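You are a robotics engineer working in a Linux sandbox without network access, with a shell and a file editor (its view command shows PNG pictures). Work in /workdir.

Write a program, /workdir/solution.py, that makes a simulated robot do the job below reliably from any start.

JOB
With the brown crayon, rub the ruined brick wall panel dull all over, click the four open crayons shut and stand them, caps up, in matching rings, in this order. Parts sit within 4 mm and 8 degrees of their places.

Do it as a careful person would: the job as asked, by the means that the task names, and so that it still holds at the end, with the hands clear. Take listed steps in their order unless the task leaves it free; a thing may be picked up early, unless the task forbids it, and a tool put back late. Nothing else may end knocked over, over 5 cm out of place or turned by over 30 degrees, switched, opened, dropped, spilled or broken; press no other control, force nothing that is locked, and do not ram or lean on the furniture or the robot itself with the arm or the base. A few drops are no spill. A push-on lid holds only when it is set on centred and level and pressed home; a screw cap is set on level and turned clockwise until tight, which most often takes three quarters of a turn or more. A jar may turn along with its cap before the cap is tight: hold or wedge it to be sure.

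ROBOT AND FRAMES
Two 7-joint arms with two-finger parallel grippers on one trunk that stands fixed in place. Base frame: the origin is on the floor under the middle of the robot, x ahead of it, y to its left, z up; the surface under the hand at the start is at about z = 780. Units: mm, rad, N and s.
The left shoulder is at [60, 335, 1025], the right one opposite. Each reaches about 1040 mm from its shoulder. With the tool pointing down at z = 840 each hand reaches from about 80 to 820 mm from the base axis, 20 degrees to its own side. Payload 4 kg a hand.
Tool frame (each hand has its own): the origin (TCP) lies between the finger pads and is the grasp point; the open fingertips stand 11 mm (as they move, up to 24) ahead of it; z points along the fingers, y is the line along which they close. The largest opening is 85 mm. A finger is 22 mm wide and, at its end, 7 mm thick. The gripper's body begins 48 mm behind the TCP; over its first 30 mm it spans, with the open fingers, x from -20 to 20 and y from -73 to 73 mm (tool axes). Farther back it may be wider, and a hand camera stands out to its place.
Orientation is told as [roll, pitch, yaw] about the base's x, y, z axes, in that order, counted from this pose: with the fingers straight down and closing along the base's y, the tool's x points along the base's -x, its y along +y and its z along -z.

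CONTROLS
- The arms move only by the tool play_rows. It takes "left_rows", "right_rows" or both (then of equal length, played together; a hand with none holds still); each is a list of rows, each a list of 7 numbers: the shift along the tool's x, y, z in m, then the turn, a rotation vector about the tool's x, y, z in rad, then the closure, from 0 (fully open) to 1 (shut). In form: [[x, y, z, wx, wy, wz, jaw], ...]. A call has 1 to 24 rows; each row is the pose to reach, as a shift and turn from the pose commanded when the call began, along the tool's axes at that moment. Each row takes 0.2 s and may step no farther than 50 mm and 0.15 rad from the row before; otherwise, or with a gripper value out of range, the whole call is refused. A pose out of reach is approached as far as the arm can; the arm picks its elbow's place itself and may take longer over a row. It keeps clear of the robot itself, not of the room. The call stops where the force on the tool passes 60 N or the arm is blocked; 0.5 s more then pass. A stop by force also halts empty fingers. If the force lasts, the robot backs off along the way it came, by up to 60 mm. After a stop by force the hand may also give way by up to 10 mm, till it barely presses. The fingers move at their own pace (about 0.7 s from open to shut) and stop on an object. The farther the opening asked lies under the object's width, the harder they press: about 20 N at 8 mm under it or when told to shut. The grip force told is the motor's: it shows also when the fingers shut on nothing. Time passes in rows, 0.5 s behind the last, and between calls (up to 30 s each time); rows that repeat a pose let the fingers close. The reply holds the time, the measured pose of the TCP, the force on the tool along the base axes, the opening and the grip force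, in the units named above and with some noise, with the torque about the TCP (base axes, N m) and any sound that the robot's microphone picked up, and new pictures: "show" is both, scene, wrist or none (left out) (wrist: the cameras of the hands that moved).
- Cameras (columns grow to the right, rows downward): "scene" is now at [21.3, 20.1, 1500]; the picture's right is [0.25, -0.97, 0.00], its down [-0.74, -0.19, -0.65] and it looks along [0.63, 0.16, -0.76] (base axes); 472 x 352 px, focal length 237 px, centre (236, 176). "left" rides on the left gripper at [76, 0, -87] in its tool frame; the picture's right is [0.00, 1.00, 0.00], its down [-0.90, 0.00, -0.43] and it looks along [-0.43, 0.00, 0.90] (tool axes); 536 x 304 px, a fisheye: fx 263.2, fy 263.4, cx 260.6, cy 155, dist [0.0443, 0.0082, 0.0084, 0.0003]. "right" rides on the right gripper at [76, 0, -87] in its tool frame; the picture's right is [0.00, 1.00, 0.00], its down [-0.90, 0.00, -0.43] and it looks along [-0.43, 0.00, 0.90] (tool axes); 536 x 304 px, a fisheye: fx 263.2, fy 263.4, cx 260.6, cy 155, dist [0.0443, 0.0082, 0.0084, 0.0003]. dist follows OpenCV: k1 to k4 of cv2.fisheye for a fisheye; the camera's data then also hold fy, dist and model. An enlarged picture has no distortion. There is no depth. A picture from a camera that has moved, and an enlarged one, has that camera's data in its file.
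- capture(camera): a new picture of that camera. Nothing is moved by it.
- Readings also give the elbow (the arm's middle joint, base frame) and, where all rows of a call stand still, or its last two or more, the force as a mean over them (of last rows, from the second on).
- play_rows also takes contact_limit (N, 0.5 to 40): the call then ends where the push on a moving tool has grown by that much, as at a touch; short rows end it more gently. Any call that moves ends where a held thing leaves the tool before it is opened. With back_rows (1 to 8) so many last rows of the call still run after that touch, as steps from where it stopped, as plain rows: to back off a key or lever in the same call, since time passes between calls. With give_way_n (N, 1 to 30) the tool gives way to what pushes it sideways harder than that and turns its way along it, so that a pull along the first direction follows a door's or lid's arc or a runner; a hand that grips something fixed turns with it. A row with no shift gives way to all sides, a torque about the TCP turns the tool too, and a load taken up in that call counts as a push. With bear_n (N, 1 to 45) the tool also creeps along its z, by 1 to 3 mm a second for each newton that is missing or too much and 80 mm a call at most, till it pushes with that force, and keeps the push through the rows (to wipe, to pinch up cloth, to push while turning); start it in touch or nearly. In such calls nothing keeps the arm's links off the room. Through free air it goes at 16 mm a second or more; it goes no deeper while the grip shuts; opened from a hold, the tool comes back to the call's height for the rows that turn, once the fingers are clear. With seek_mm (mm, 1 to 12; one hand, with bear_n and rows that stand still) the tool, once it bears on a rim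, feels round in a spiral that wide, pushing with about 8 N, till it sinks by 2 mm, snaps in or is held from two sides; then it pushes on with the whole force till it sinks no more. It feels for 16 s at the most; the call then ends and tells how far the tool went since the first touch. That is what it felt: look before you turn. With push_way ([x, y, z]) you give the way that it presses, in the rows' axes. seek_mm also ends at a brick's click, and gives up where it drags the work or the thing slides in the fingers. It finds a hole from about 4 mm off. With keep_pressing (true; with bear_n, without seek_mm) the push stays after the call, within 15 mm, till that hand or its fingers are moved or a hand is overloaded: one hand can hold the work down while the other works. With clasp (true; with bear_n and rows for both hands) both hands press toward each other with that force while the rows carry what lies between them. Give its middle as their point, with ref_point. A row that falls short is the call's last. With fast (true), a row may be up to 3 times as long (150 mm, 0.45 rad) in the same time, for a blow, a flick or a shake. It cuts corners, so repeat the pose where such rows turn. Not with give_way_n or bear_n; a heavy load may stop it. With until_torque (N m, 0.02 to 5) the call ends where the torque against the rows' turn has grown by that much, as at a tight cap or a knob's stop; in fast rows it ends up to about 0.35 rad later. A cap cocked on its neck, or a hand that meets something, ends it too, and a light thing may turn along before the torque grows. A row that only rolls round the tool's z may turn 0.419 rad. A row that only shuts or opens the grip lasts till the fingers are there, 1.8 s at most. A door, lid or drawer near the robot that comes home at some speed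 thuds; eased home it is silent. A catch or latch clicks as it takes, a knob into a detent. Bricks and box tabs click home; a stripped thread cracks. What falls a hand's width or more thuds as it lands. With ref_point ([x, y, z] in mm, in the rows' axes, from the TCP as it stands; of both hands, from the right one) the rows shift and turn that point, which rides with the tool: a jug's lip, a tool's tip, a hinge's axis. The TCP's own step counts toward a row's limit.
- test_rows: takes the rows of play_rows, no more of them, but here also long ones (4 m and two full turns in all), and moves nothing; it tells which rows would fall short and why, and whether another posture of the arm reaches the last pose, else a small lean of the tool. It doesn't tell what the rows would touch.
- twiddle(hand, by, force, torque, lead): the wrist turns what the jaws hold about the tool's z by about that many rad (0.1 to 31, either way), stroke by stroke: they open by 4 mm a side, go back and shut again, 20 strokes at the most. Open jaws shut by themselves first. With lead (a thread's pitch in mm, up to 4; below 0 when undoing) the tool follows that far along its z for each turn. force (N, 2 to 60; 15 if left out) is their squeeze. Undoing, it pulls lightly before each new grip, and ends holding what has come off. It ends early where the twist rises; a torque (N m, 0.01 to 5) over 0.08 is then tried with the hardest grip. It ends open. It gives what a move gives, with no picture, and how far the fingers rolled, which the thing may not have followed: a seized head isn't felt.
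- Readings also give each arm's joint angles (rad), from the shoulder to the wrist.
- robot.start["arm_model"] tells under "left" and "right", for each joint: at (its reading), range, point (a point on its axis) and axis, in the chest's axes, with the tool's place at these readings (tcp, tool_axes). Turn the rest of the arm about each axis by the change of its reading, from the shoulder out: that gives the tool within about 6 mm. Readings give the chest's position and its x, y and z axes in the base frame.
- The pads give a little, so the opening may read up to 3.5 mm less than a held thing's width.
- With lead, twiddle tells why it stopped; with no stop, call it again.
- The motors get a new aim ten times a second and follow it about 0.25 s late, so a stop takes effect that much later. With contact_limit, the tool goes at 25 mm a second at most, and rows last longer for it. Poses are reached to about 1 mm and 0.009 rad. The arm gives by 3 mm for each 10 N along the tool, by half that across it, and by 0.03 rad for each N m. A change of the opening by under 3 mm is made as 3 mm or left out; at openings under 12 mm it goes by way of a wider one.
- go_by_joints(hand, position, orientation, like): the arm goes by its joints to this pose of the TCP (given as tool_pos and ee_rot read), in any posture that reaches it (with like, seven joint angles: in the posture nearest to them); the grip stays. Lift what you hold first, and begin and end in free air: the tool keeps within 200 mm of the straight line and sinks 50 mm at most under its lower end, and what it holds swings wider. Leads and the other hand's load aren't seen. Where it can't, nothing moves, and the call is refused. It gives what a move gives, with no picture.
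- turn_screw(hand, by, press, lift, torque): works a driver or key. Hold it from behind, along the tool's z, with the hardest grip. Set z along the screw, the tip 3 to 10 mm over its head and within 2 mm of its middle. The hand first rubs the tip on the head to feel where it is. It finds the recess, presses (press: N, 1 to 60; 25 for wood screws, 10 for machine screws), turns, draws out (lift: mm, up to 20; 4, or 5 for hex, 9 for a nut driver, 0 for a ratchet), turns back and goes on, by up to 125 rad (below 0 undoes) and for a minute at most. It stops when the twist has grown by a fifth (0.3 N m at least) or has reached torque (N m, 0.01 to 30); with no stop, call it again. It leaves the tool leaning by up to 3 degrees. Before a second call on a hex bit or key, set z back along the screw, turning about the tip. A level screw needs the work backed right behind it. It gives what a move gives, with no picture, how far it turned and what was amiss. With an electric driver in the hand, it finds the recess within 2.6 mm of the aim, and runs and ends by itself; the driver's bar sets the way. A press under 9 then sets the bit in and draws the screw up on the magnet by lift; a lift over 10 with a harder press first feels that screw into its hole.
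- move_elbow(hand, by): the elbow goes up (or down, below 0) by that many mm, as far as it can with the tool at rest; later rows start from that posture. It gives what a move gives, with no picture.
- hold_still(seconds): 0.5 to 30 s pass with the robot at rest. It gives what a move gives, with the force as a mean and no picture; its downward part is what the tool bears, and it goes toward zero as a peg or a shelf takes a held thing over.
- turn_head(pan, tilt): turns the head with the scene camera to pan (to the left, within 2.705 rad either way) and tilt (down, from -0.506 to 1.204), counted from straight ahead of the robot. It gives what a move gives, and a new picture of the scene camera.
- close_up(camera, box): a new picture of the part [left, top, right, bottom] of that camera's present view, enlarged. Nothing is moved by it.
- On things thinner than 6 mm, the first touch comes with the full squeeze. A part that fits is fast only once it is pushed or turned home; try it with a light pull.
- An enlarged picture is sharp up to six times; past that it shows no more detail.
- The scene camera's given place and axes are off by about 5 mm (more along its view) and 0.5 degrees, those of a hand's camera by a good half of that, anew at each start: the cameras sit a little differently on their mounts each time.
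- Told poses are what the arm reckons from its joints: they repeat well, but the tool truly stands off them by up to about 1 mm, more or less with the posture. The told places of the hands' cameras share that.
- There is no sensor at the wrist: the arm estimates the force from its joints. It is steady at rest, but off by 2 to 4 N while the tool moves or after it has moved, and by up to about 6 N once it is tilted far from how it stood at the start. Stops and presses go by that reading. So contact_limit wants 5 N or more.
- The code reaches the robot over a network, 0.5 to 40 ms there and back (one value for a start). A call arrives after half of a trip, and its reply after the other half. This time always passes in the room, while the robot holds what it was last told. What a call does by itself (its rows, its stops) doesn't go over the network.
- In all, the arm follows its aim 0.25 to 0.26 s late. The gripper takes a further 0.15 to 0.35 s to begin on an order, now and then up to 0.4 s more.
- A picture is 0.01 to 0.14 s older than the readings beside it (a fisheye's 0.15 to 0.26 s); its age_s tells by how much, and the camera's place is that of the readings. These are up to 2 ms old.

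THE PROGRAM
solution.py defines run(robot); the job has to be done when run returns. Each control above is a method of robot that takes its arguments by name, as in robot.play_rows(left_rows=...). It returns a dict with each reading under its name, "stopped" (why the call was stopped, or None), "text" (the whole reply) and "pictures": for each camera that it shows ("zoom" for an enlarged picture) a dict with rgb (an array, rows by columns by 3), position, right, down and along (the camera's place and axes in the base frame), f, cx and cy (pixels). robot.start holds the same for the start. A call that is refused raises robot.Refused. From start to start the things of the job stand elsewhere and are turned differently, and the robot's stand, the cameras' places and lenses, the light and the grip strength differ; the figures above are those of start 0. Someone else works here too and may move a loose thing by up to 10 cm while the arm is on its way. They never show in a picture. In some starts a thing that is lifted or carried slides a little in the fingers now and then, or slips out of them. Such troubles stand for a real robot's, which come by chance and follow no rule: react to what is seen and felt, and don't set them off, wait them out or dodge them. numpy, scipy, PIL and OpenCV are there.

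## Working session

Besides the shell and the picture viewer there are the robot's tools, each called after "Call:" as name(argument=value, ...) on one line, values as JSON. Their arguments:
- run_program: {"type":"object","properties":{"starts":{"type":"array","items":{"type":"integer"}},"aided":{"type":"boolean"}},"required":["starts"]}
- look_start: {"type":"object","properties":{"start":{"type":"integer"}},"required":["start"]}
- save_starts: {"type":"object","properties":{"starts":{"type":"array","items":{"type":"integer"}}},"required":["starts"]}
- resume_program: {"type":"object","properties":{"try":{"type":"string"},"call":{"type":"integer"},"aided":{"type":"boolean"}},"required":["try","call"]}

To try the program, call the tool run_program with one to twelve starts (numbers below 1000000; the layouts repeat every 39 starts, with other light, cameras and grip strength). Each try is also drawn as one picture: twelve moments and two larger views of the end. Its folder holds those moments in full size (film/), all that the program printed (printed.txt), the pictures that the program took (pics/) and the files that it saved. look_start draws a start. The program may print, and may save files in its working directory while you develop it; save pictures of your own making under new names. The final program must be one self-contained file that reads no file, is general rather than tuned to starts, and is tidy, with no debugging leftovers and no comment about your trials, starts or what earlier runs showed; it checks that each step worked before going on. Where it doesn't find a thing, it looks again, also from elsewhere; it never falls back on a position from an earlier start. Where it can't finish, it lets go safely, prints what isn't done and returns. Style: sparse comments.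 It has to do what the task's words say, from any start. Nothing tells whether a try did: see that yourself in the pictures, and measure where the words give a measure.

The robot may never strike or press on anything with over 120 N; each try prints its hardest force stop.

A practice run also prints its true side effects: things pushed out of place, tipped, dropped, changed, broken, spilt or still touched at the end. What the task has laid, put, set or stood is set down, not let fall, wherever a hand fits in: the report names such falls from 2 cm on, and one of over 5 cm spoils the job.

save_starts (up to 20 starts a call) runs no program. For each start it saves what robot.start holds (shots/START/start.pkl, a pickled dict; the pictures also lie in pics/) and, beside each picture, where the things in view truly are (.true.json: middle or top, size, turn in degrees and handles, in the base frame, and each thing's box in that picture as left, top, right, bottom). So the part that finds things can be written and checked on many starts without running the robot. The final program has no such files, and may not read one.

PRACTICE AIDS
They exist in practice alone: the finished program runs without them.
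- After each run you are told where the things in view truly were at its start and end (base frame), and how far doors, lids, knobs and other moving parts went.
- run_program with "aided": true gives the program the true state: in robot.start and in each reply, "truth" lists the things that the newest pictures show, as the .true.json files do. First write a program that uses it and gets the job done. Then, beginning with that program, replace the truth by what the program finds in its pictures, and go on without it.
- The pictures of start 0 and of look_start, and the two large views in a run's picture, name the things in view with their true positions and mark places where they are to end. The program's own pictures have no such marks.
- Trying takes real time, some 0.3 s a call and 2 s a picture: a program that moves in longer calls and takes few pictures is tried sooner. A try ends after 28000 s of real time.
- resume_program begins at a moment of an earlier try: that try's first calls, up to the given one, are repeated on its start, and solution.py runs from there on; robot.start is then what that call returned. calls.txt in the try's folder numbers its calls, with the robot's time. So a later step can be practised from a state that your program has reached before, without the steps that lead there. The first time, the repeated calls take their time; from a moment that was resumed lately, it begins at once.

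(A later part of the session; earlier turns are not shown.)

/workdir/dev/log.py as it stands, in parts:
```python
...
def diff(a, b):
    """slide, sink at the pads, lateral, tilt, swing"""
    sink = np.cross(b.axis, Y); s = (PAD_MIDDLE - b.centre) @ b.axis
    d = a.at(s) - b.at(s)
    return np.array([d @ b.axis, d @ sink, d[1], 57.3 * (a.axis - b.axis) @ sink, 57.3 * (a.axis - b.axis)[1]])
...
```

View /tmp/pv.png

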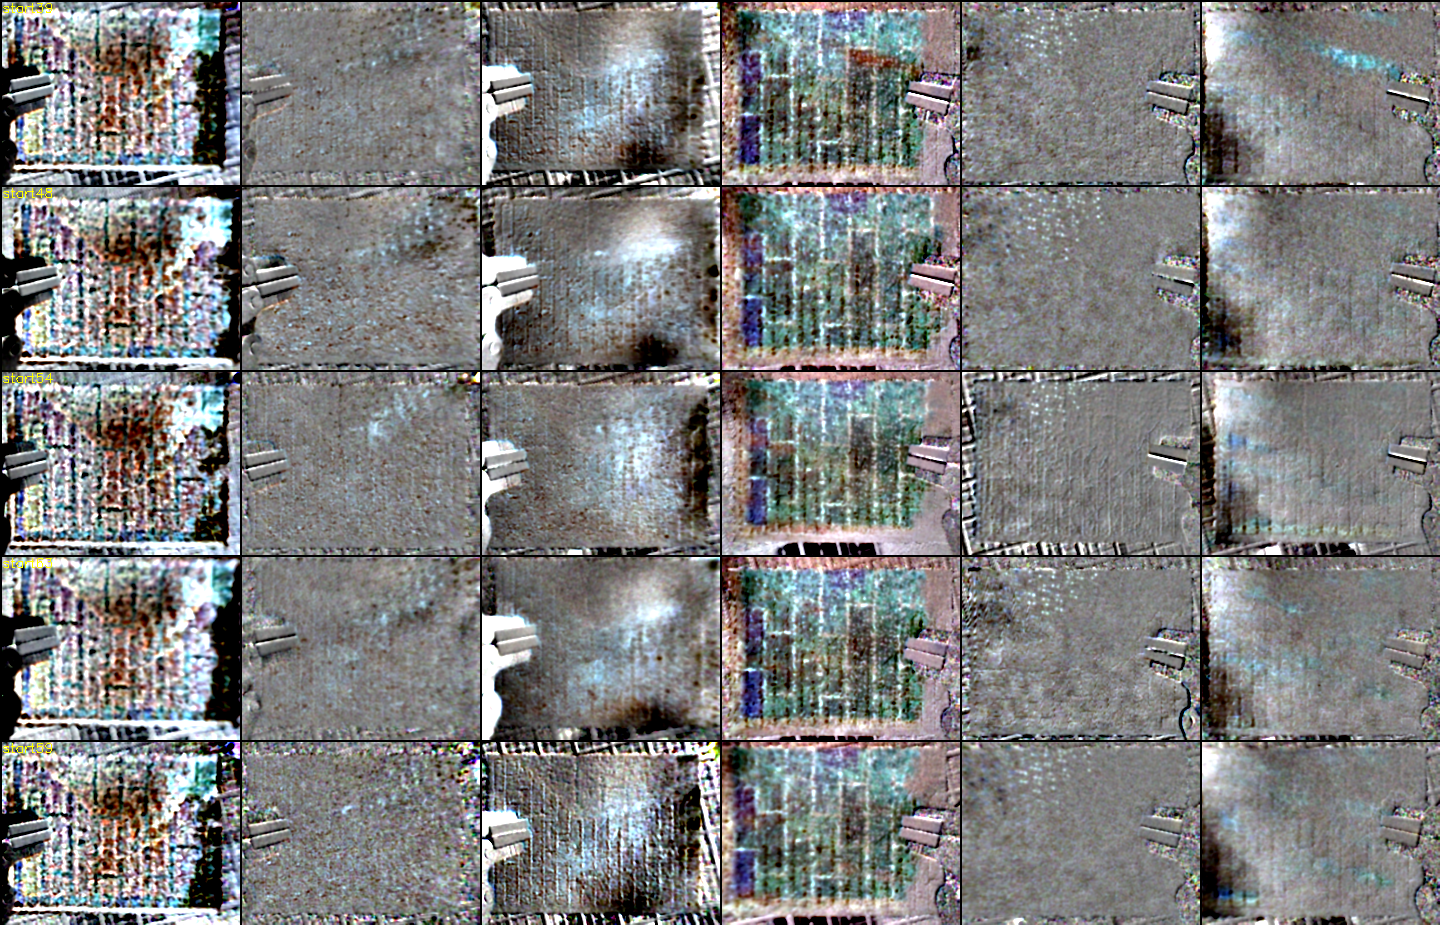

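```bash
cd /workdir && cat > /tmp/t.py <<'E'
import re,numpy as np
for run in ['024_start41','024_start45','024_start46']+[f'026_start{s}' for s in (48,50,52,54,57,59,61,63)]:
    t=open(f'/workdir/runs/{run}/printed.txt').read().split('== cap')[0]
    out=[]
    for k,part in enumerate(t.split('== rub')[1:3]):
        qs=re.findall(r'  q \[(.*?)\] \[(.*?)\]',part); st=[float(x) for x in re.findall(r'held brown crayon n1.*\] (\S+)\n',part)][-4:]
        out.append(f"{'RL'[k]} q[{qs[1][1-k]}] loss {np.round(-np.diff(st),1)}")
    print(run[-2:],re.findall(r'took .*? gap \S+ (\S+)',t)[0],' | '.join(out))
E
python3 /tmp/t.py; ls runs/026_start50/ck*; sed -n 540,600p runs/026_start57/calls.txt >/dev/null; grep -n "stand_up red" -A32 runs/026_start57/printed.txt | grep -v "  q\|held" | cut -c1-150 | head -30
```

```text
41 24.4 R q[ 0.6  0.7  0.5  1.9  0.8 -0.2  2. ] loss [ 0.3 -0.   0.1] | L q[ 0.4  0.9 -0.3  1.3  0.9  0.2  2.4] loss [0.8 0.1 1.4]
45 41.0 R q[ 0.4  0.7 -0.1  1.7  1.7  0.4  1.2] loss [1.8 0.8 1.9] | L q[ 0.2  0.9 -0.3  1.5  1.1  0.1  2.3] loss [0.1 0.6 0.7]
46 26.9 R q[ 0.9  0.8  0.8  1.9  1.  -0.3  1.8] loss [-0.   0.4 -0. ] | L q[ 0.4  0.8 -0.   1.7  1.  -0.1  2.3] loss [ 0.1 -0.  -0. ]
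48 29.2 R q[0.9 0.7 0.4 1.8 1.8 0.1 0.7] loss [2.7 2.5 0.1] | L q[ 0.3  0.7 -0.   1.7  1.1 -0.2  2.3] loss [0.1 0.2 0.1]
50 40.9 R q[ 0.9  0.8  0.9  2.   0.9 -0.4  1.7] loss [ 1.2  5.8 10.9] | L q[ 0.5  0.8  0.1  1.6  1.  -0.1  2.2] loss [ 3.  7. -0.]
52 21.9 R q[ 0.2  0.7 -0.2  1.8  1.9  0.3  1.1] loss [ 0.4 -0.   0.2] | L q[ 0.3  0.9 -0.3  1.4  1.   0.1  2.3] loss [ 0.1 -0.  -0. ]
54 35.1 R q[ 0.3  0.7  0.2  1.9  1.2 -0.4  2.2] loss [0.2 0.1 0.2] | L q[ 0.4  0.8 -0.   1.7  1.  -0.1  2.3] loss [-0.  -0.   0.1]
57 33.6 R q[ 0.8  0.8  0.7  1.8  1.  -0.2  1.6] loss [1.9 2.3 0.2] | L q[ 0.3  0.9 -0.3  1.4  0.9  0.1  2.4] loss [0.5 0.7 1.2]
59 28.0 R q[ 0.5  0.7 -0.   1.9  2.   0.4  0.8] loss [1.1 1.5 0.2] | L q[ 0.4  0.8 -0.   1.7  1.  -0.1  2.3] loss [ 1.1 -0.   0.1]
61 31.1 R q[ 0.7  0.8  0.6  1.8  0.9 -0.2  1.9] loss [0.4 0.3 0.1] | L q[ 0.3  0.9 -0.3  1.4  1.   0.1  2.3] loss [ 1.3 -0.  -0. ]
63 22.0 R q[ 0.4  0.7 -0.2  1.9  2.   0.4  0.9] loss [-0.   0.1  0.4] | L q[ 0.4  0.8  0.   1.7  0.9 -0.1  2.3] loss [-0.   0.1 -0. ]
runs/026_start50/ck_143.pkl
runs/026_start50/ck_216.pkl
runs/026_start50/ck_273.pkl
runs/026_start50/ck_32.pkl
217:[647 1157s] == stand_up red
218-[654 1171s] look left red crayon True sc 0.81 [340.1 350.2 787.5] 45 err [1.2 0.  0.5] axerr [-0.1 -0.1 -0.1]
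219-[658 1179s]   feel left True short [ 0.3 -0.   7.5] z 804.4 F [ 1.  -1.9 -0.4] [0.4 0.8 0.4] 
220-[661 1182s] took left red crayon roll 0.0 gap 14.4 33.7 [ 3.1  0.  28.7] [-7.   0.  -7.1] q [-0.8  1.  -0.7  1.7  0.1  1.3  2.5]
222-   ring red n1 sc 1.00 [687.2 171.3] d [1.3 1.7] err [1.2 1.3]
223-   ring red n2 sc 1.00 [687.1 171. ] d [-0.1 -0.3] err [1.1 1. ]
225-   ring red n2 sc 0.88 [686.9 170.5] d [-0.1 -0.5] err [0.9 0.5]
227-[677 1204s]   feel left True short [ 0.1 -0.1 31.6] z 896.8 F [-1.7 -0.4  1.4] [-0.7  0.3  0.9] 
228-   ring red n2 sc 1.00 [687.1 170.5] d [ 0.1 -0. ] err [1.1 0.5]
230-   ring red n2 sc 0.88 [687.2 171.2] d [0.1 0.7] err [1.2 1.2]
232-[687 1215s]   feel left True short [ 0.2  0.1 31.6] z 896.9 F [-1.4 -0.2  0.2] [-1.5 -0.7  1.4] 
233-   ring red n2 sc 1.00 [687.5 171.3] d [0.3 0.1] err [ 1.  -0.1]
235-   ring red n2 sc 0.88 [687.6 172. ] d [0.1 0.6] err [1.1 0.5]
237-[697 1225s]   feel left True short [-0.5 -0.  32.1] z 897.1 F [-0.7 -0.7  1. ] [-1.  -0.8  1.6] 
238-Trouble: the red crayon did not go into its ring.
239-[698 1226s] == let_go 
240-[700 1229s] == lay left
242-[708 1247s]   feel left True short [ 0.  -0.1 11.3] z 805.9 F [-0.4 -0.3  0.7] [-1.2 -1.3  1.5] 
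243:[712 1252s] == stand_up red
244-[717 1257s] look left red crayon True sc 0.84 [361.2 301.2 787.5] 45 err [ 0.6  0.7 -0.1] axerr [-0.1 -0.1 -0.1]
245-[721 1265s]   feel left True short [0.2 0.1 7.5] z 804.4 F [-0.3  0.8 -1.1] [-0.4 -1.7  1.9] 
246-[724 1268s] took left red crayon roll 0.0 gap 14.4 33.7 [ 3.7 -0.  28.9] [-7.1  0.  -7. ] q [-0.7  1.  -0.7  1.7  0.1  1.3  2.4]
248-   ring red n1 sc 1.00 [687.8 173.3] d [0.2 1.4] err [1.4 1.9]
249-   ring red n2 sc 1.00 [687.5 172.7] d [-0.3 -0.6] err [1.1 1.3]
251-   ring red n2 sc 0.88 [687.4 172.3] d [-0.1 -0.4] err [1.  0.9]
253-[741 1292s]   feel left True short [-0.1  0.2 13. ] z 878.4 F [-0.7 -0.8  0.7] [-1.8 -0.6  1.7] 
254-   standing red 0.91 err [1.5 0.4 0.7] axerr [ 0.1 -0.  -0. ]
255-[750 1311s] joints left [0.5 0.3 0.  1.9 1.2 0.5 1.5] -> [-0.   0.1 -0.   1.7  0.   1.4  2.2]
256-[750 1311s] == stand_up brown
257-[755 1316s] look left brown crayon True sc 0.74 [370.8 240.9 787.5] 45 err [ 0.5  0.1 -0.2] axerr [-0.1 -0.5 -0.1]
```

```bash
cd /workdir && ls && wc -l src/*.py && cat build.sh && cat src/a_geometry.py
```

```text
bak
build.sh
dev
pics
runs
shots
solution.py
src
start0
tools
view
  164 src/a_geometry.py
  412 src/b_vision.py
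   96 src/c_things.py
  224 src/d_hand.py
  607 src/e_job.py
 1503 total
#!/bin/bash
# usage: build.sh [extra files...]
cd /workdir && cat src/a_geometry.py src/b_vision.py src/c_things.py src/d_hand.py src/e_job.py "$@" > solution.py && python3 -c "import ast;ast.parse(open('solution.py').read())" && wc -l solution.py
"""Rub the brick panel with the brown crayon, cap the four crayons and stand them in their rings."""
import itertools
import math
import re
from collections import Counter
from contextlib import suppress
from dataclasses import dataclass, replace
from functools import partial

import cv2
import numpy as np
from scipy.optimize import least_squares
from scipy.spatial.transform import Rotation

X, Y, UP = np.eye(3)
COLOURS = ('brown', 'yellow', 'green', 'red')

# Heights in the base frame and sizes of the things, in mm.
TABLE, MAT = 780.0, 786.0
PANEL_HALF, PANEL_TOP = (73.0, 55.0), MAT + 7
STAND_TOP, RING_PITCH, RING_RADIUS = MAT + 48, 50.0, 17.5
RADIUS = 7.5
BENCH = (250.0, 870.0, -480.0, 480.0)
KNOB_END, SHOULDER, CAP_HALF = -61.0, 35.5, 20.0

# In the tool's axes, in mm.
FINGERTIP = 23.5
PAD_MIDDLE = np.array([0.0, 0.0, 15.0])
CAMERA = np.array([76.0, 0.0, -87.0])


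class Trouble(Exception):
    """A step did not go as it should and has to be tried again."""


def unit(v):
    return np.asarray(v, float) / np.linalg.norm(v)


def turn(vector):
    return Rotation.from_rotvec(vector).as_matrix()


def level(angle):
    return np.array([math.cos(angle), math.sin(angle), 0.0])


def bearing(v):
    return math.atan2(v[1], v[0])


def flat(v):
    return np.array([v[0], v[1], 0.0])


def apart(a, b):
    return float(np.linalg.norm(np.asarray(a) - b))


def angle_between(a, b):
    return math.acos(np.clip(unit(a) @ unit(b), -1, 1))


def frame(x, toward):
    """Axes with x as given and z as near to toward as it can be."""
    y = unit(np.cross(toward, x))
    return np.column_stack([unit(x), y, np.cross(unit(x), y)])


def pointing_down(yaw):
    return frame(-level(yaw), -UP)


def ramp(v, zero, one):
    return np.clip((v - zero) / (one - zero), 0, 1)


@dataclass
class Rod:
    """A crayon ('open' or 'shut') or a 'cap'; its axis points to the tip or the cap's mouth."""
    colour: str
    kind: str
    centre: np.ndarray
    axis: np.ndarray

    @property
    def name(self):
        return self.colour + (' cap' if self.kind == 'cap' else ' crayon')

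    @property
    def span(self):
        if self.kind == 'cap':
            return -CAP_HALF, CAP_HALF
        if self.kind == 'shut':
            return KNOB_END, SHOULDER + 2 * CAP_HALF
        return KNOB_END, 70.5 if self.colour == 'brown' else 56.5

    @property
    def sections(self):
        """(from, to, radius, tint) along the axis."""
        back, front = self.span
        if self.kind == 'cap':
            return [(back, front, RADIUS, self.colour)]
        body = [(back, -43.0, 7.15, self.colour), (-35.0, SHOULDER, RADIUS, 'white')]
        if self.kind == 'shut':
            return body + [(SHOULDER, front, RADIUS, self.colour)]
        return body + [(42.5, 56.5, 5.0, self.colour)]

    @property
    def ends(self):
        """(place, way, radius) of each end but the wax, which may stand out more or less."""
        ends = [(self.span[0], -1, self.sections[0][2]), (self.span[1], 1, RADIUS)]
        return ends[:1] if self.kind == 'open' else ends

    @property
    def marks(self):
        """(place, way, radius) of each border between white and colour; the white lies that way."""
        if self.kind == 'cap':
            return []
        white_neck = self.kind == 'open' and self.colour != 'brown'
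        return [(-43.0, 1, 7.3), (-40.0, -1, RADIUS), (-35.0, 1, RADIUS),
                (42.5, -1, 5.5) if white_neck else (SHOULDER, -1, RADIUS)]

    @property
    def upright(self):
        return abs(self.axis[2]) > 0.7

    def at(self, s):
        return self.centre + np.multiply.outer(s, self.axis)

    def points(self, count=2):
        return self.at(np.linspace(*self.span, count))

    def distance(self, other):
        return np.linalg.norm(self.points(20)[:, None] - other.points(20), axis=-1).min()

    def carried(self, R, p):
        return replace(self, centre=R @ self.centre + p, axis=R @ self.axis)

    def hand_pose(self, s, point, axis, fingers):
        """For a rod in the tool's axes: the tool's pose that brings its place s to the point, along axis."""
        R = frame(axis, fingers) @ frame(self.axis, UP).T
        return point - R @ self.at(s), R


@dataclass
class Panel:
    centre: np.ndarray
    angle: float
    half: tuple = PANEL_HALF

    def at(self, u, v):
        """Point of the top: u runs to the robot's left, v away from the robot."""
        return (self.centre + np.multiply.outer(u, level(self.angle))
                + np.multiply.outer(v, level(self.angle - math.pi / 2)))

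    def holds(self, point):
        return np.all(np.abs((turn(-self.angle * UP) @ (point - self.centre))[:2]) < self.half)


@dataclass
class Stand:
    centre: np.ndarray
    rings: dict
```

```bash
cd /workdir && cat src/b_vision.py
```

```text
# ---------------------------------------------------------------- pictures

class View:
    """A picture together with its camera."""

    def __init__(self, picture, shift=0.0, gains=1.0):
        self.data = picture
        self.rgb = np.float32(np.asarray(picture['rgb']) / 255 * gains)
        self.eye = np.asarray(picture['position'], float) + shift
        self.axes = np.array([picture[k] for k in ('right', 'down', 'along')], float)
        self.tints = {}

    def pixel(self, points):
        return project(self.data, (points - self.eye) @ self.axes.T)

    def sees(self, points, margin=2):
        uv = self.pixel(points)
        return np.all((uv >= margin) & (uv <= np.array(self.rgb.shape[1::-1]) - 1 - margin), -1)

    def sample(self, image, points):
        uv = self.pixel(points).astype(np.float32)
        count = uv[..., 0].size
        grid = np.resize(uv, (-(-count // 512), 512, 2))
        values = cv2.remap(image, grid, None, cv2.INTER_LINEAR)
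        return values.reshape(-1, *image.shape[2:])[:count].reshape(uv.shape[:-1] + image.shape[2:])

    def surroundings(self, image):
        """The median over some 60 mm around each pixel."""
        scale = min(1.0, 0.5 * max(self.eye[2] - MAT, 150) / self.data['f'])
        small = cv2.resize(np.uint8(255 * np.clip(image, 0, 1)), None, fx=scale, fy=scale, interpolation=cv2.INTER_AREA)
        return cv2.resize(cv2.medianBlur(small, 31), image.shape[::-1]) / 255

    def tint(self, name):
        """How much each pixel is of that colour, from 0 to 1."""
        if not self.tints:
            hue, sat, val = cv2.split(cv2.cvtColor(cv2.GaussianBlur(self.rgb, (0, 0), 0.6), cv2.COLOR_RGB2HSV))
            hue = (hue + 180) % 360 - 180
            lit = ramp(val, 0.04, 0.10)
            ground_sat, ground_val = (self.surroundings(c) for c in (sat, val))
            dim = np.float32(ramp(val / np.where(ground_sat > 0.15, ground_val + 0.01, np.percentile(val, 97)), 0.78, 0.6))
            self.tints = {
                'red': ramp(hue, -15, -5) * ramp(hue, 22, 15) * ramp(sat, 0.50, 0.66) * lit,
                'yellow': ramp(hue, 34, 40) * ramp(hue, 64, 56) * ramp(sat, 0.46, 0.60) * ramp(val, 0.25, 0.4),
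                'green': ramp(hue, 55, 65) * ramp(hue, 130, 110) * ramp(sat, 0.25, 0.42) * lit,
                'brown': ramp(hue, 15, 22) * ramp(hue, 56, 47) * ramp(sat, 0.16, 0.28) * dim * lit,
                'white': ramp(sat, 0.30, 0.18) * ramp(val, 0.32, 0.5),
                'brick': ramp(hue, -15, -5) * ramp(hue, 33, 26) * ramp(sat, 0.15, 0.28) * lit,
                'warm': ramp(hue, -15, -5) * ramp(hue, 62, 52) * ramp(sat, 0.09, 0.24) * lit,
                'dark': ramp(val, 0.5, 0.35) * ramp(sat, 0.4, 0.25),
                'light': np.log(val + 0.04),
                'pale': np.log(val * (1 - sat) + 0.04),
            }
        return self.tints[name]

    def shade(self, name, points):
        return self.sample(self.tint(name), points)

    def spots(self, name, z, size, area, count):
        """The places at height z, within area, where most of that colour gathers."""
        grid = level_grid(area, z, size / 6)
        mass = cv2.GaussianBlur(self.shade(name, grid), (0, 0), 2)
        return [grid[k] for k in peaks(mass - 0.7 * cv2.GaussianBlur(mass, (0, 0), 7), count)]

    def floor(self, point):
        """Height of what a thing at that point lies on: the dark mat or the table."""
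        ring = flat(point) + MAT * UP + np.array([25 * level(a) for a in np.arange(0, 6.28, 0.1)])
        ring = ring[self.sees(ring)]
        return MAT if len(ring) and self.shade('dark', ring).mean() > 0.25 else TABLE

    def bare(self, points):
        """Whether nothing but even, light table shows at these points."""
        colours = self.sample(self.rgb, points)
        usual = np.median(colours, axis=0)
        return self.sees(points).all() and usual[0] > 0.35 and np.abs(colours - usual).max() < 0.2


def level_grid(area, z, step):
    x, y = np.meshgrid(np.arange(area[0], area[1], step), np.arange(area[2], area[3], step))
    return np.stack([x, y, np.full(x.shape, z)], -1)


def peaks(values, count):
    found = map(tuple, np.argwhere((values == cv2.dilate(values, np.ones((7, 7)))) & (values > 0.12)))
    return sorted(found, key=lambda k: -values[k])[:count]


def white_gains(view):
    """Gains that make the grid lines of the mat grey."""
    light = view.rgb.max(2)
    ground = cv2.morphologyEx(light, cv2.MORPH_OPEN, np.ones((9, 9)))
    lines = view.rgb[(ground < 0.35) & (light > ground + 0.15) & (light < 0.95)]
    if len(lines) < 300:
        return 1.0
    return 1 / np.clip(np.median(lines / lines.mean(1, keepdims=True), 0), 0.85, 1.15)


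def project(camera, points):
    """Pixels of points given in the camera's axes."""
    x, y, z = np.moveaxis(points, -1, 0)
    if camera.get('model') == 'fisheye':
        r = np.maximum(np.hypot(x, y), 1e-9)
        t = np.arctan2(r, z)
        scale = t * np.polyval([*camera['dist'][::-1], 1], t * t) / r
    else:
        scale = 1 / np.maximum(z, 1.0)
    return np.stack([camera['cx'] + camera['f'] * x * scale,
                     camera['cy'] + camera.get('fy', camera['f']) * y * scale], -1)


def climb(score, x, steps, rounds=4):
    """Maximise score by coordinate steps that halve from round to round."""
    x, steps = np.array(x, float), np.array(steps, float)
    best = score(x)
    for _ in range(rounds):
        for _ in range(10):
            trials = [x + sign * step for step in np.diag(steps) for sign in (1, -1)]
            scores = [score(t) for t in trials]
            if max(scores) <= best:
                break
            best, x = max(scores), trials[int(np.argmax(scores))]
        steps /= 2
    return best, x


def fit_edges(views, outline, spread, reaches, feature=lambda view: view.rgb):
    """Fit a model's outline to the edges in the views.

    outline(x, view) gives points, outward normals and half-runs along the edge; x starts at zero and
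    spread tells how far it may go. Returns x and the share of the outline that lies on an edge.
    """
    x = np.zeros(len(spread))
    for reach in reaches:
        offsets = np.linspace(-reach, reach, 41)
        found = []
        for view in views:
            points, normals, runs = outline(x, view)
            probes = (points[:, None, None] + offsets[:, None, None] * normals[:, None, None]
                      + np.linspace(-1, 1, 7)[:, None] * runs[:, None, None])
            profile = view.sample(feature(view), probes).mean(2).reshape(len(points), len(offsets), -1)
            rise = np.linalg.norm(profile[:, 4:] - profile[:, :-4], axis=-1) * (1 - 0.5 * (offsets[2:-2] / reach) ** 2)
            rise = cv2.GaussianBlur(rise, (5, 1), 1)
            k = np.clip(rise.argmax(1), 1, rise.shape[1] - 2)
            before, peak, after = (rise[np.arange(len(k)), k + d] for d in (-1, 0, 1))
            bend = np.minimum(before - 2 * peak + after, -1e-6)
            offset = offsets[k + 2] + np.clip((before - after) / (2 * bend), -1, 1) * reach / 20
            weight = np.sqrt(ramp(np.ptp(profile, axis=1).max(1), 0.03, 0.2)) * view.sees(probes).all((1, 2))
            along = view.pixel(points + runs) - view.pixel(points - runs)
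            across = along[:, ::-1] * [1, -1] / np.linalg.norm(along, axis=1, keepdims=True)
            per_mm = view.data['f'] / np.linalg.norm(points - view.eye, axis=1, keepdims=True)
            found.append((view, view.pixel(points + offset[:, None] * normals), across / per_mm, weight))

        def misses(x):
            return np.concatenate([((v.pixel(outline(x, v)[0]) - uv) * n).sum(1) for v, uv, n, _ in found])

        weights = np.concatenate([w for *_, w in found])

        def residuals(x):
            miss = misses(x) / (reach / 8)
            return np.r_[weights * np.sign(miss) * np.sqrt(np.log1p(miss ** 2)), x / spread]

        x = least_squares(residuals, x, x_scale=spread, max_nfev=15).x
    return x, float(np.mean((np.abs(misses(x)) < reach / 3) * (weights > 0.4)))


def finger_shift(view, p, R, gap):
    """Where the hand's camera truly sits, in the tool's axes, from the outline of the open pads."""
    rows = []
    for side in (1, -1):
        face = side * gap / 2
        rows += [([9.2, face + side * d, 9.1], [0.84, 0, 0.54], [0, 0.6, 0]) for d in (1.5, 3, 4.5, 6)]
        rows += [([d, face, 9.8], [0, -side, 0], [1, 0, 0]) for d in (-6, -3, 0, 3, 6)]
        rows += [([-11, face, d], [0, -side, 0], [0, 0, 1]) for d in (3, 0, -3, -6, -9)]
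    points, normals, runs = (np.array(column, float) @ R.T for column in zip(*rows))
    points += p

    def contrast(x):
        inner, outer = (view.sample(view.rgb, points - R @ x + d * normals).sum(1) for d in (-0.8, 0.8))
        return np.minimum(outer - inner, 0.6).mean()

    start = max(itertools.product(range(-6, 7), range(-4, 5), (-3, 0, 3)), key=lambda x: contrast(np.array(x)))
    x, share = fit_edges([view], lambda x, _: (points - R @ (start + x), normals, runs), [4.0] * 3, (2.0, 1.2))
    return start + x, share


# ---------------------------------------------------------------- crayons and caps

def facing(rod, eye):
    """Unit vectors across the rod: toward the eye, and to the side as the eye sees it."""
    side = unit(np.cross(rod.axis, eye - rod.centre))
    return np.cross(side, rod.axis), side


def end_arc(rod, eye, s, way, radius, angles):
    near, side = facing(rod, eye)
    if way * rod.axis @ (eye - rod.at(s)) > 0:
        near = -near
    cos, sin = np.cos(angles)[:, None], np.sin(angles)[:, None]
    return rod.at(s) + radius * (cos * near + sin * side), cos * side - sin * near


def visible(view, rod, a, b, hidden):
    """Twelve places between a and b that are in the picture and outside the hidden stretch, or none."""
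    s = np.linspace(a, b, 24)
    s = s[((s <= hidden[0]) | (s >= hidden[1])) & view.sees(rod.at(s))]
    return s[np.linspace(0, len(s) - 1, 12 * (len(s) > 1)).astype(int)]


def section_scores(view, rod, margin, hidden=(0, 0)):
    """For each section: how much more of its colour shows on it than beside it, apart from a hidden stretch."""
    near, side = facing(rod, view.eye)
    angles = np.linspace(-1.0, 1.0, 6)
    ring = np.cos(angles)[:, None] * near + np.sin(angles)[:, None] * side
    scores = []
    for a, b, radius, tint in rod.sections:
        s = visible(view, rod, a + 0.7, b - 0.7, hidden)
        if not len(s):
            continue
        flanks = [rod.at(s) + way * (radius + margin) * side for way in (1, -1)]
        for end, way, _ in rod.ends:
            if rod.kind == 'cap' and not hidden[0] < end < hidden[1]:
                flanks += [end_arc(rod, view.eye, end + way * d * margin, way, radius, angles)[0] for d in (0.5, 1)]
        points = np.vstack([*(rod.at(s)[:, None] + radius * ring), *flanks])
        shade, light = view.shade(tint, points), view.shade('light', points)
        low, high = np.sort(light[:72])[[10, -11]]
        beside = (shade[72:] * ramp(light[72:] - high, 0.3, 0.1) * ramp(low - light[72:], 0.5, 0.2)).reshape(-1, 12).mean(1)
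        scores.append((tint, shade[:72].mean() - (0.1 if tint == 'white' else 0.5) * (beside.mean() + beside.max())))
    return scores


def mark_scores(view, rod, width, hidden=(0, 0)):
    """For each mark in view: how much paler its white side is."""
    marks = np.array([mark for mark in rod.marks if not hidden[0] < mark[0] < hidden[1]]).reshape(-1, 3, 1)
    if not len(marks):
        return []
    near, side = facing(rod, view.eye)
    s = marks[:, 0] + marks[:, 1] * min(width, 2.2) * np.array([0.5, 1.0, -0.5, -1.0])
    fan = np.array([near, 0.92 * near + 0.4 * side, 0.92 * near - 0.4 * side])
    points = rod.at(s)[:, :, None] + marks[:, 2, None, None] * fan
    pale = view.shade('pale', points).mean(2)
    return list(np.clip(pale @ [1, 1, -1, -1] / 1.2, -1, 1)[view.sees(points).all((1, 2))])


def likeness(view, rod, margin):
    if not view.sees(rod.points()).all():
        return 0.0
    scores = [score for _, score in section_scores(view, rod, margin)]
    marks = mark_scores(view, rod, margin + 0.5)
    if marks:
        scores.append(np.mean(marks))
    return (np.mean(scores) + min(scores)) / 2


def rod_outline(rod, eye, hidden=(0, 0)):
    """The rod's silhouette and the border of its white barrel, apart from a hidden stretch."""
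    near, side = facing(rod, eye)
    s, radius = np.array([(s, r) for a, b, r, _ in rod.sections for s in np.arange(a + 3, b - 2, 2.5)
                          if not hidden[0] < s < hidden[1]]).reshape(-1, 2).T
    lean = (radius / (near @ (eye - rod.centre)))[:, None]
    parts = [(rod.at(s) + radius[:, None] * (way * side * np.sqrt(1 - lean ** 2) + lean * near),
              np.tile(way * side, (len(s), 1)), np.tile(1.2 * rod.axis, (len(s), 1))) for way in (1, -1)]
    arcs = [(s, way, radius - 0.8) for s, way, radius in rod.ends]
    arcs += [(s, 0, radius) for s, _, radius in rod.marks]
    for s, way, radius in arcs:
        if not hidden[0] < s < hidden[1]:
            points, runs = end_arc(rod, eye, s, way, radius, np.linspace(-0.6, 0.6, 5))
            parts.append((points, np.tile(rod.axis, (5, 1)), 0.7 * runs))
    return [np.vstack(column) for column in zip(*parts)]


def flank_contrasts(view, rod, width, hidden):
    """For each section in view: the step in colour across the weaker of its two flanks."""
    _, side = facing(rod, view.eye)
    found = []
    for a, b, radius, _ in rod.sections:
        s = visible(view, rod, a + 1.5, b - 1.5, hidden)
        if len(s):
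            across = np.outer([1, -1], radius + width * np.array([-1, -0.5, 0.5, 1]))
            colours = np.sqrt(view.sample(view.rgb, rod.at(s)[:, None, None] + across[..., None] * side))
            steps = np.linalg.norm(colours[:, :, :2] - colours[:, :, :1:-1], axis=-1)
            found.append(np.tanh(steps / 0.15).mean((0, 2)).min())
    return found


def fit_held(held, p, R, views, search=True):
    """Where a rod sits in the fingers of the hand at p, R; the first view is that hand's own."""
    def pinch(rod):
        return (PAD_MIDDLE - rod.centre) @ rod.axis

    def posed(rod, x):
        """x: slide, sink and tip between the pads, then shift and swing across them."""
        sink = np.cross(rod.axis, Y)
        axis = turn((x[2] * Y + x[4] * sink) / 50) @ rod.axis
        return replace(rod, axis=axis, centre=rod.at(pinch(rod)) + x[1] * sink + x[3] * Y + (x[0] - pinch(rod)) * axis)

    def behind(rod, clear):
        s = pinch(rod)
        return (-99, s + clear) if rod.axis[0] > 0 else (s - clear, 99)

    def hidden(rod, view):
        if view is views[0] and rod.kind != 'cap':
            return pinch(rod) - 12, pinch(rod) + 12
        return behind(rod, 9 if view is views[0] else 12)

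    def score(x, rod, width):
        rod = posed(rod, x)
        seen = rod.carried(R, p)
        coloured = [value for view in views for tint, value in section_scores(view, seen, width, behind(rod, 12))
                    if tint != 'white']
        marks = [value for view in views for value in mark_scores(view, seen, width, behind(rod, 12))]
        return np.mean([np.mean(values) for values in (coloured or [0.0], marks) if values])

    def guide(x, width):
        rod = posed(held, [*x, 0, 0])
        flanks = [value for view in views for value in flank_contrasts(view, rod.carried(R, p), width, behind(rod, 14))]
        return (score([*x, 0, 0], held, max(width, 1.5)) + 0.7 * np.mean(flanks or [0.0])
                - 0.01 * np.linalg.norm(x * np.array([0.5, 1, 0.5] if stereo else [0.5, 3, 1.5])))

    stereo = len(views) > 1
    if search:
        held = replace(held, centre=held.centre * [1, 0, 1], axis=unit(held.axis * [1, 0, 1]))
        starts = itertools.product(range(-18, 19, 3), (-6, -3, 0, 3, 6) if stereo else (0,), range(-20, 21, 5))
        starts = sorted(starts, key=lambda x: -guide(x, 3.0))
        _, x = max((climb(lambda x: guide(x, 1.5), x, [1.5, 1.5, 3], 3) for x in starts[:3] + [(0, 0, 0)]),
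                   key=lambda t: t[0])
        held = posed(held, [*x, 0, 0])
    x, _ = fit_edges(views, lambda x, v: rod_outline(posed(held, x).carried(R, p), v.eye, hidden(held, v)),
                     [2.0, 2.0, 2.0, 1.5, 1.0] if stereo else [2.0, 0.7, 1.0, 0.7, 0.7], (2.5, 1.8, 1.2),
                     lambda view: np.sqrt(view.rgb))
    return score(x, held, 1.5), posed(held, x)


def standing_likeness(view, crayon):
    """How well the part of the crayon above the stand matches the view, near where it was let go."""
    def score(x):
        rod = replace(crayon, centre=crayon.centre + x)
        return np.mean([value for _, value in section_scores(view, rod, 2.0, (-99, -15))] or [0.0])

    return climb(score, [0, 0, 0], [2, 2, 2], 2)[0]


def groove_side(view, cap):
    """Above zero where the picture shows the groove by the end that the axis points to."""
    near, side = facing(cap, view.eye)
    angles = np.linspace(-1.0, 1.0, 15)
    ring = RADIUS * (np.cos(angles)[:, None] * near + np.sin(angles)[:, None] * side)
    depths = []
    for way in (1, -1):
        s = way * np.arange(12.0, 18.6, 0.125)
        light = np.log(view.sample(view.rgb, cap.at(s)[:, None] + ring).sum(-1) + 0.05)
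        dip = np.minimum(light[:-16], light[16:]) - light[8:-8]
        depths.append(np.median(dip, axis=1).max())
    return depths[0] - depths[1]


def lying_places(view, area, model):
    """Places and headings at which the model's sections best match the picture, as seen from above."""
    grid = level_grid(area, MAT + RADIUS, 2.0)
    shades = {tint: view.shade(tint, grid) for *_, tint in model.sections}
    patch = level_grid((-84, 85, -84, 85), 0.0, 2.0)
    headings = np.radians(np.arange(0, 180, 10) if model.kind == 'cap' else np.arange(0, 360, 4))
    matches = []
    for heading in headings:
        s, t = patch @ level(heading), np.abs(patch @ level(heading + math.pi / 2))
        scores = []
        for a, b, radius, tint in model.sections:
            beyond = np.abs(s - (a + b) / 2) - (b - a) / 2
            outside = np.maximum(beyond, t - radius)
            on, off = outside < -0.5, (outside > 1.5) & (outside < 6) & ((beyond < 0) | (model.kind == 'cap'))
            kernel = on / on.sum() - (0.2 if tint == 'white' else 1.5) * off / off.sum()
            scores.append(cv2.filter2D(shades[tint], -1, kernel, borderType=cv2.BORDER_CONSTANT))
        matches.append((np.mean(scores, 0) + np.min(scores, 0)) / 2)
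    best, which = np.max(matches, 0), np.argmax(matches, 0)
    return [(grid[k], headings[which[k]]) for k in peaks(best, 7)]


def find_rods(view, area, colour, kind, panel=None):
    """Likely resting places of that crayon or cap within the area, each with its score."""
    def posed(spot, height, axis):
        z = (PANEL_TOP if panel and panel.holds(spot) else view.floor(spot)) + height
        return Rod(colour, kind, spot + (view.eye - spot) * (z - spot[2]) / (view.eye[2] - spot[2]), axis)

    def nudged(rod, x):
        along = X if rod.upright else rod.axis
        return replace(rod, centre=rod.centre + x[0] * along + x[1] * np.cross(UP, along),
                       axis=turn(x[2] / rod.span[1] * UP) @ rod.axis)

    rods = [posed(spot, RADIUS, level(heading)) for spot, heading in lying_places(view, area, Rod(colour, kind, X, X))]
    if kind == 'cap':
        rods += [posed(spot, CAP_HALF, -UP) for spot in view.spots(colour, MAT + CAP_HALF, 15, area, 14)]
    found = []
    for rod in rods:
        def rough(x):
            return likeness(view, nudged(rod, x), 3.0)

        _, x = climb(rough, max(([s, 0, 0] for s in range(-10, 11, 2)), key=rough), [2] * 3, 2)
        score, x = climb(lambda x: sum(likeness(view, nudged(rod, x), m) for m in (0.7, 2)) / 2, x, [1] * 3, 3)
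        rod = nudged(rod, x)
        if kind == 'cap' and not rod.upright:
            score -= max(barrel_beyond(view, rod, way) for way in (1, -1))
            if groove_side(view, rod) < 0:
                rod.axis = -rod.axis
        found.append((score, rod))
    return found


def barrel_beyond(view, cap, way):
    """Above zero where a would-be cap runs on into a white barrel with a coloured far end."""
    white = view.shade('white', cap.at(way * np.linspace(28, 70, 15)) + RADIUS * UP).mean()
    far = view.shade(cap.colour, cap.at(way * np.linspace(75, 120, 15)) + RADIUS * UP).mean()
    return ramp(white, 0.5, 0.75) * ramp(far, 0.05, 0.2)
```

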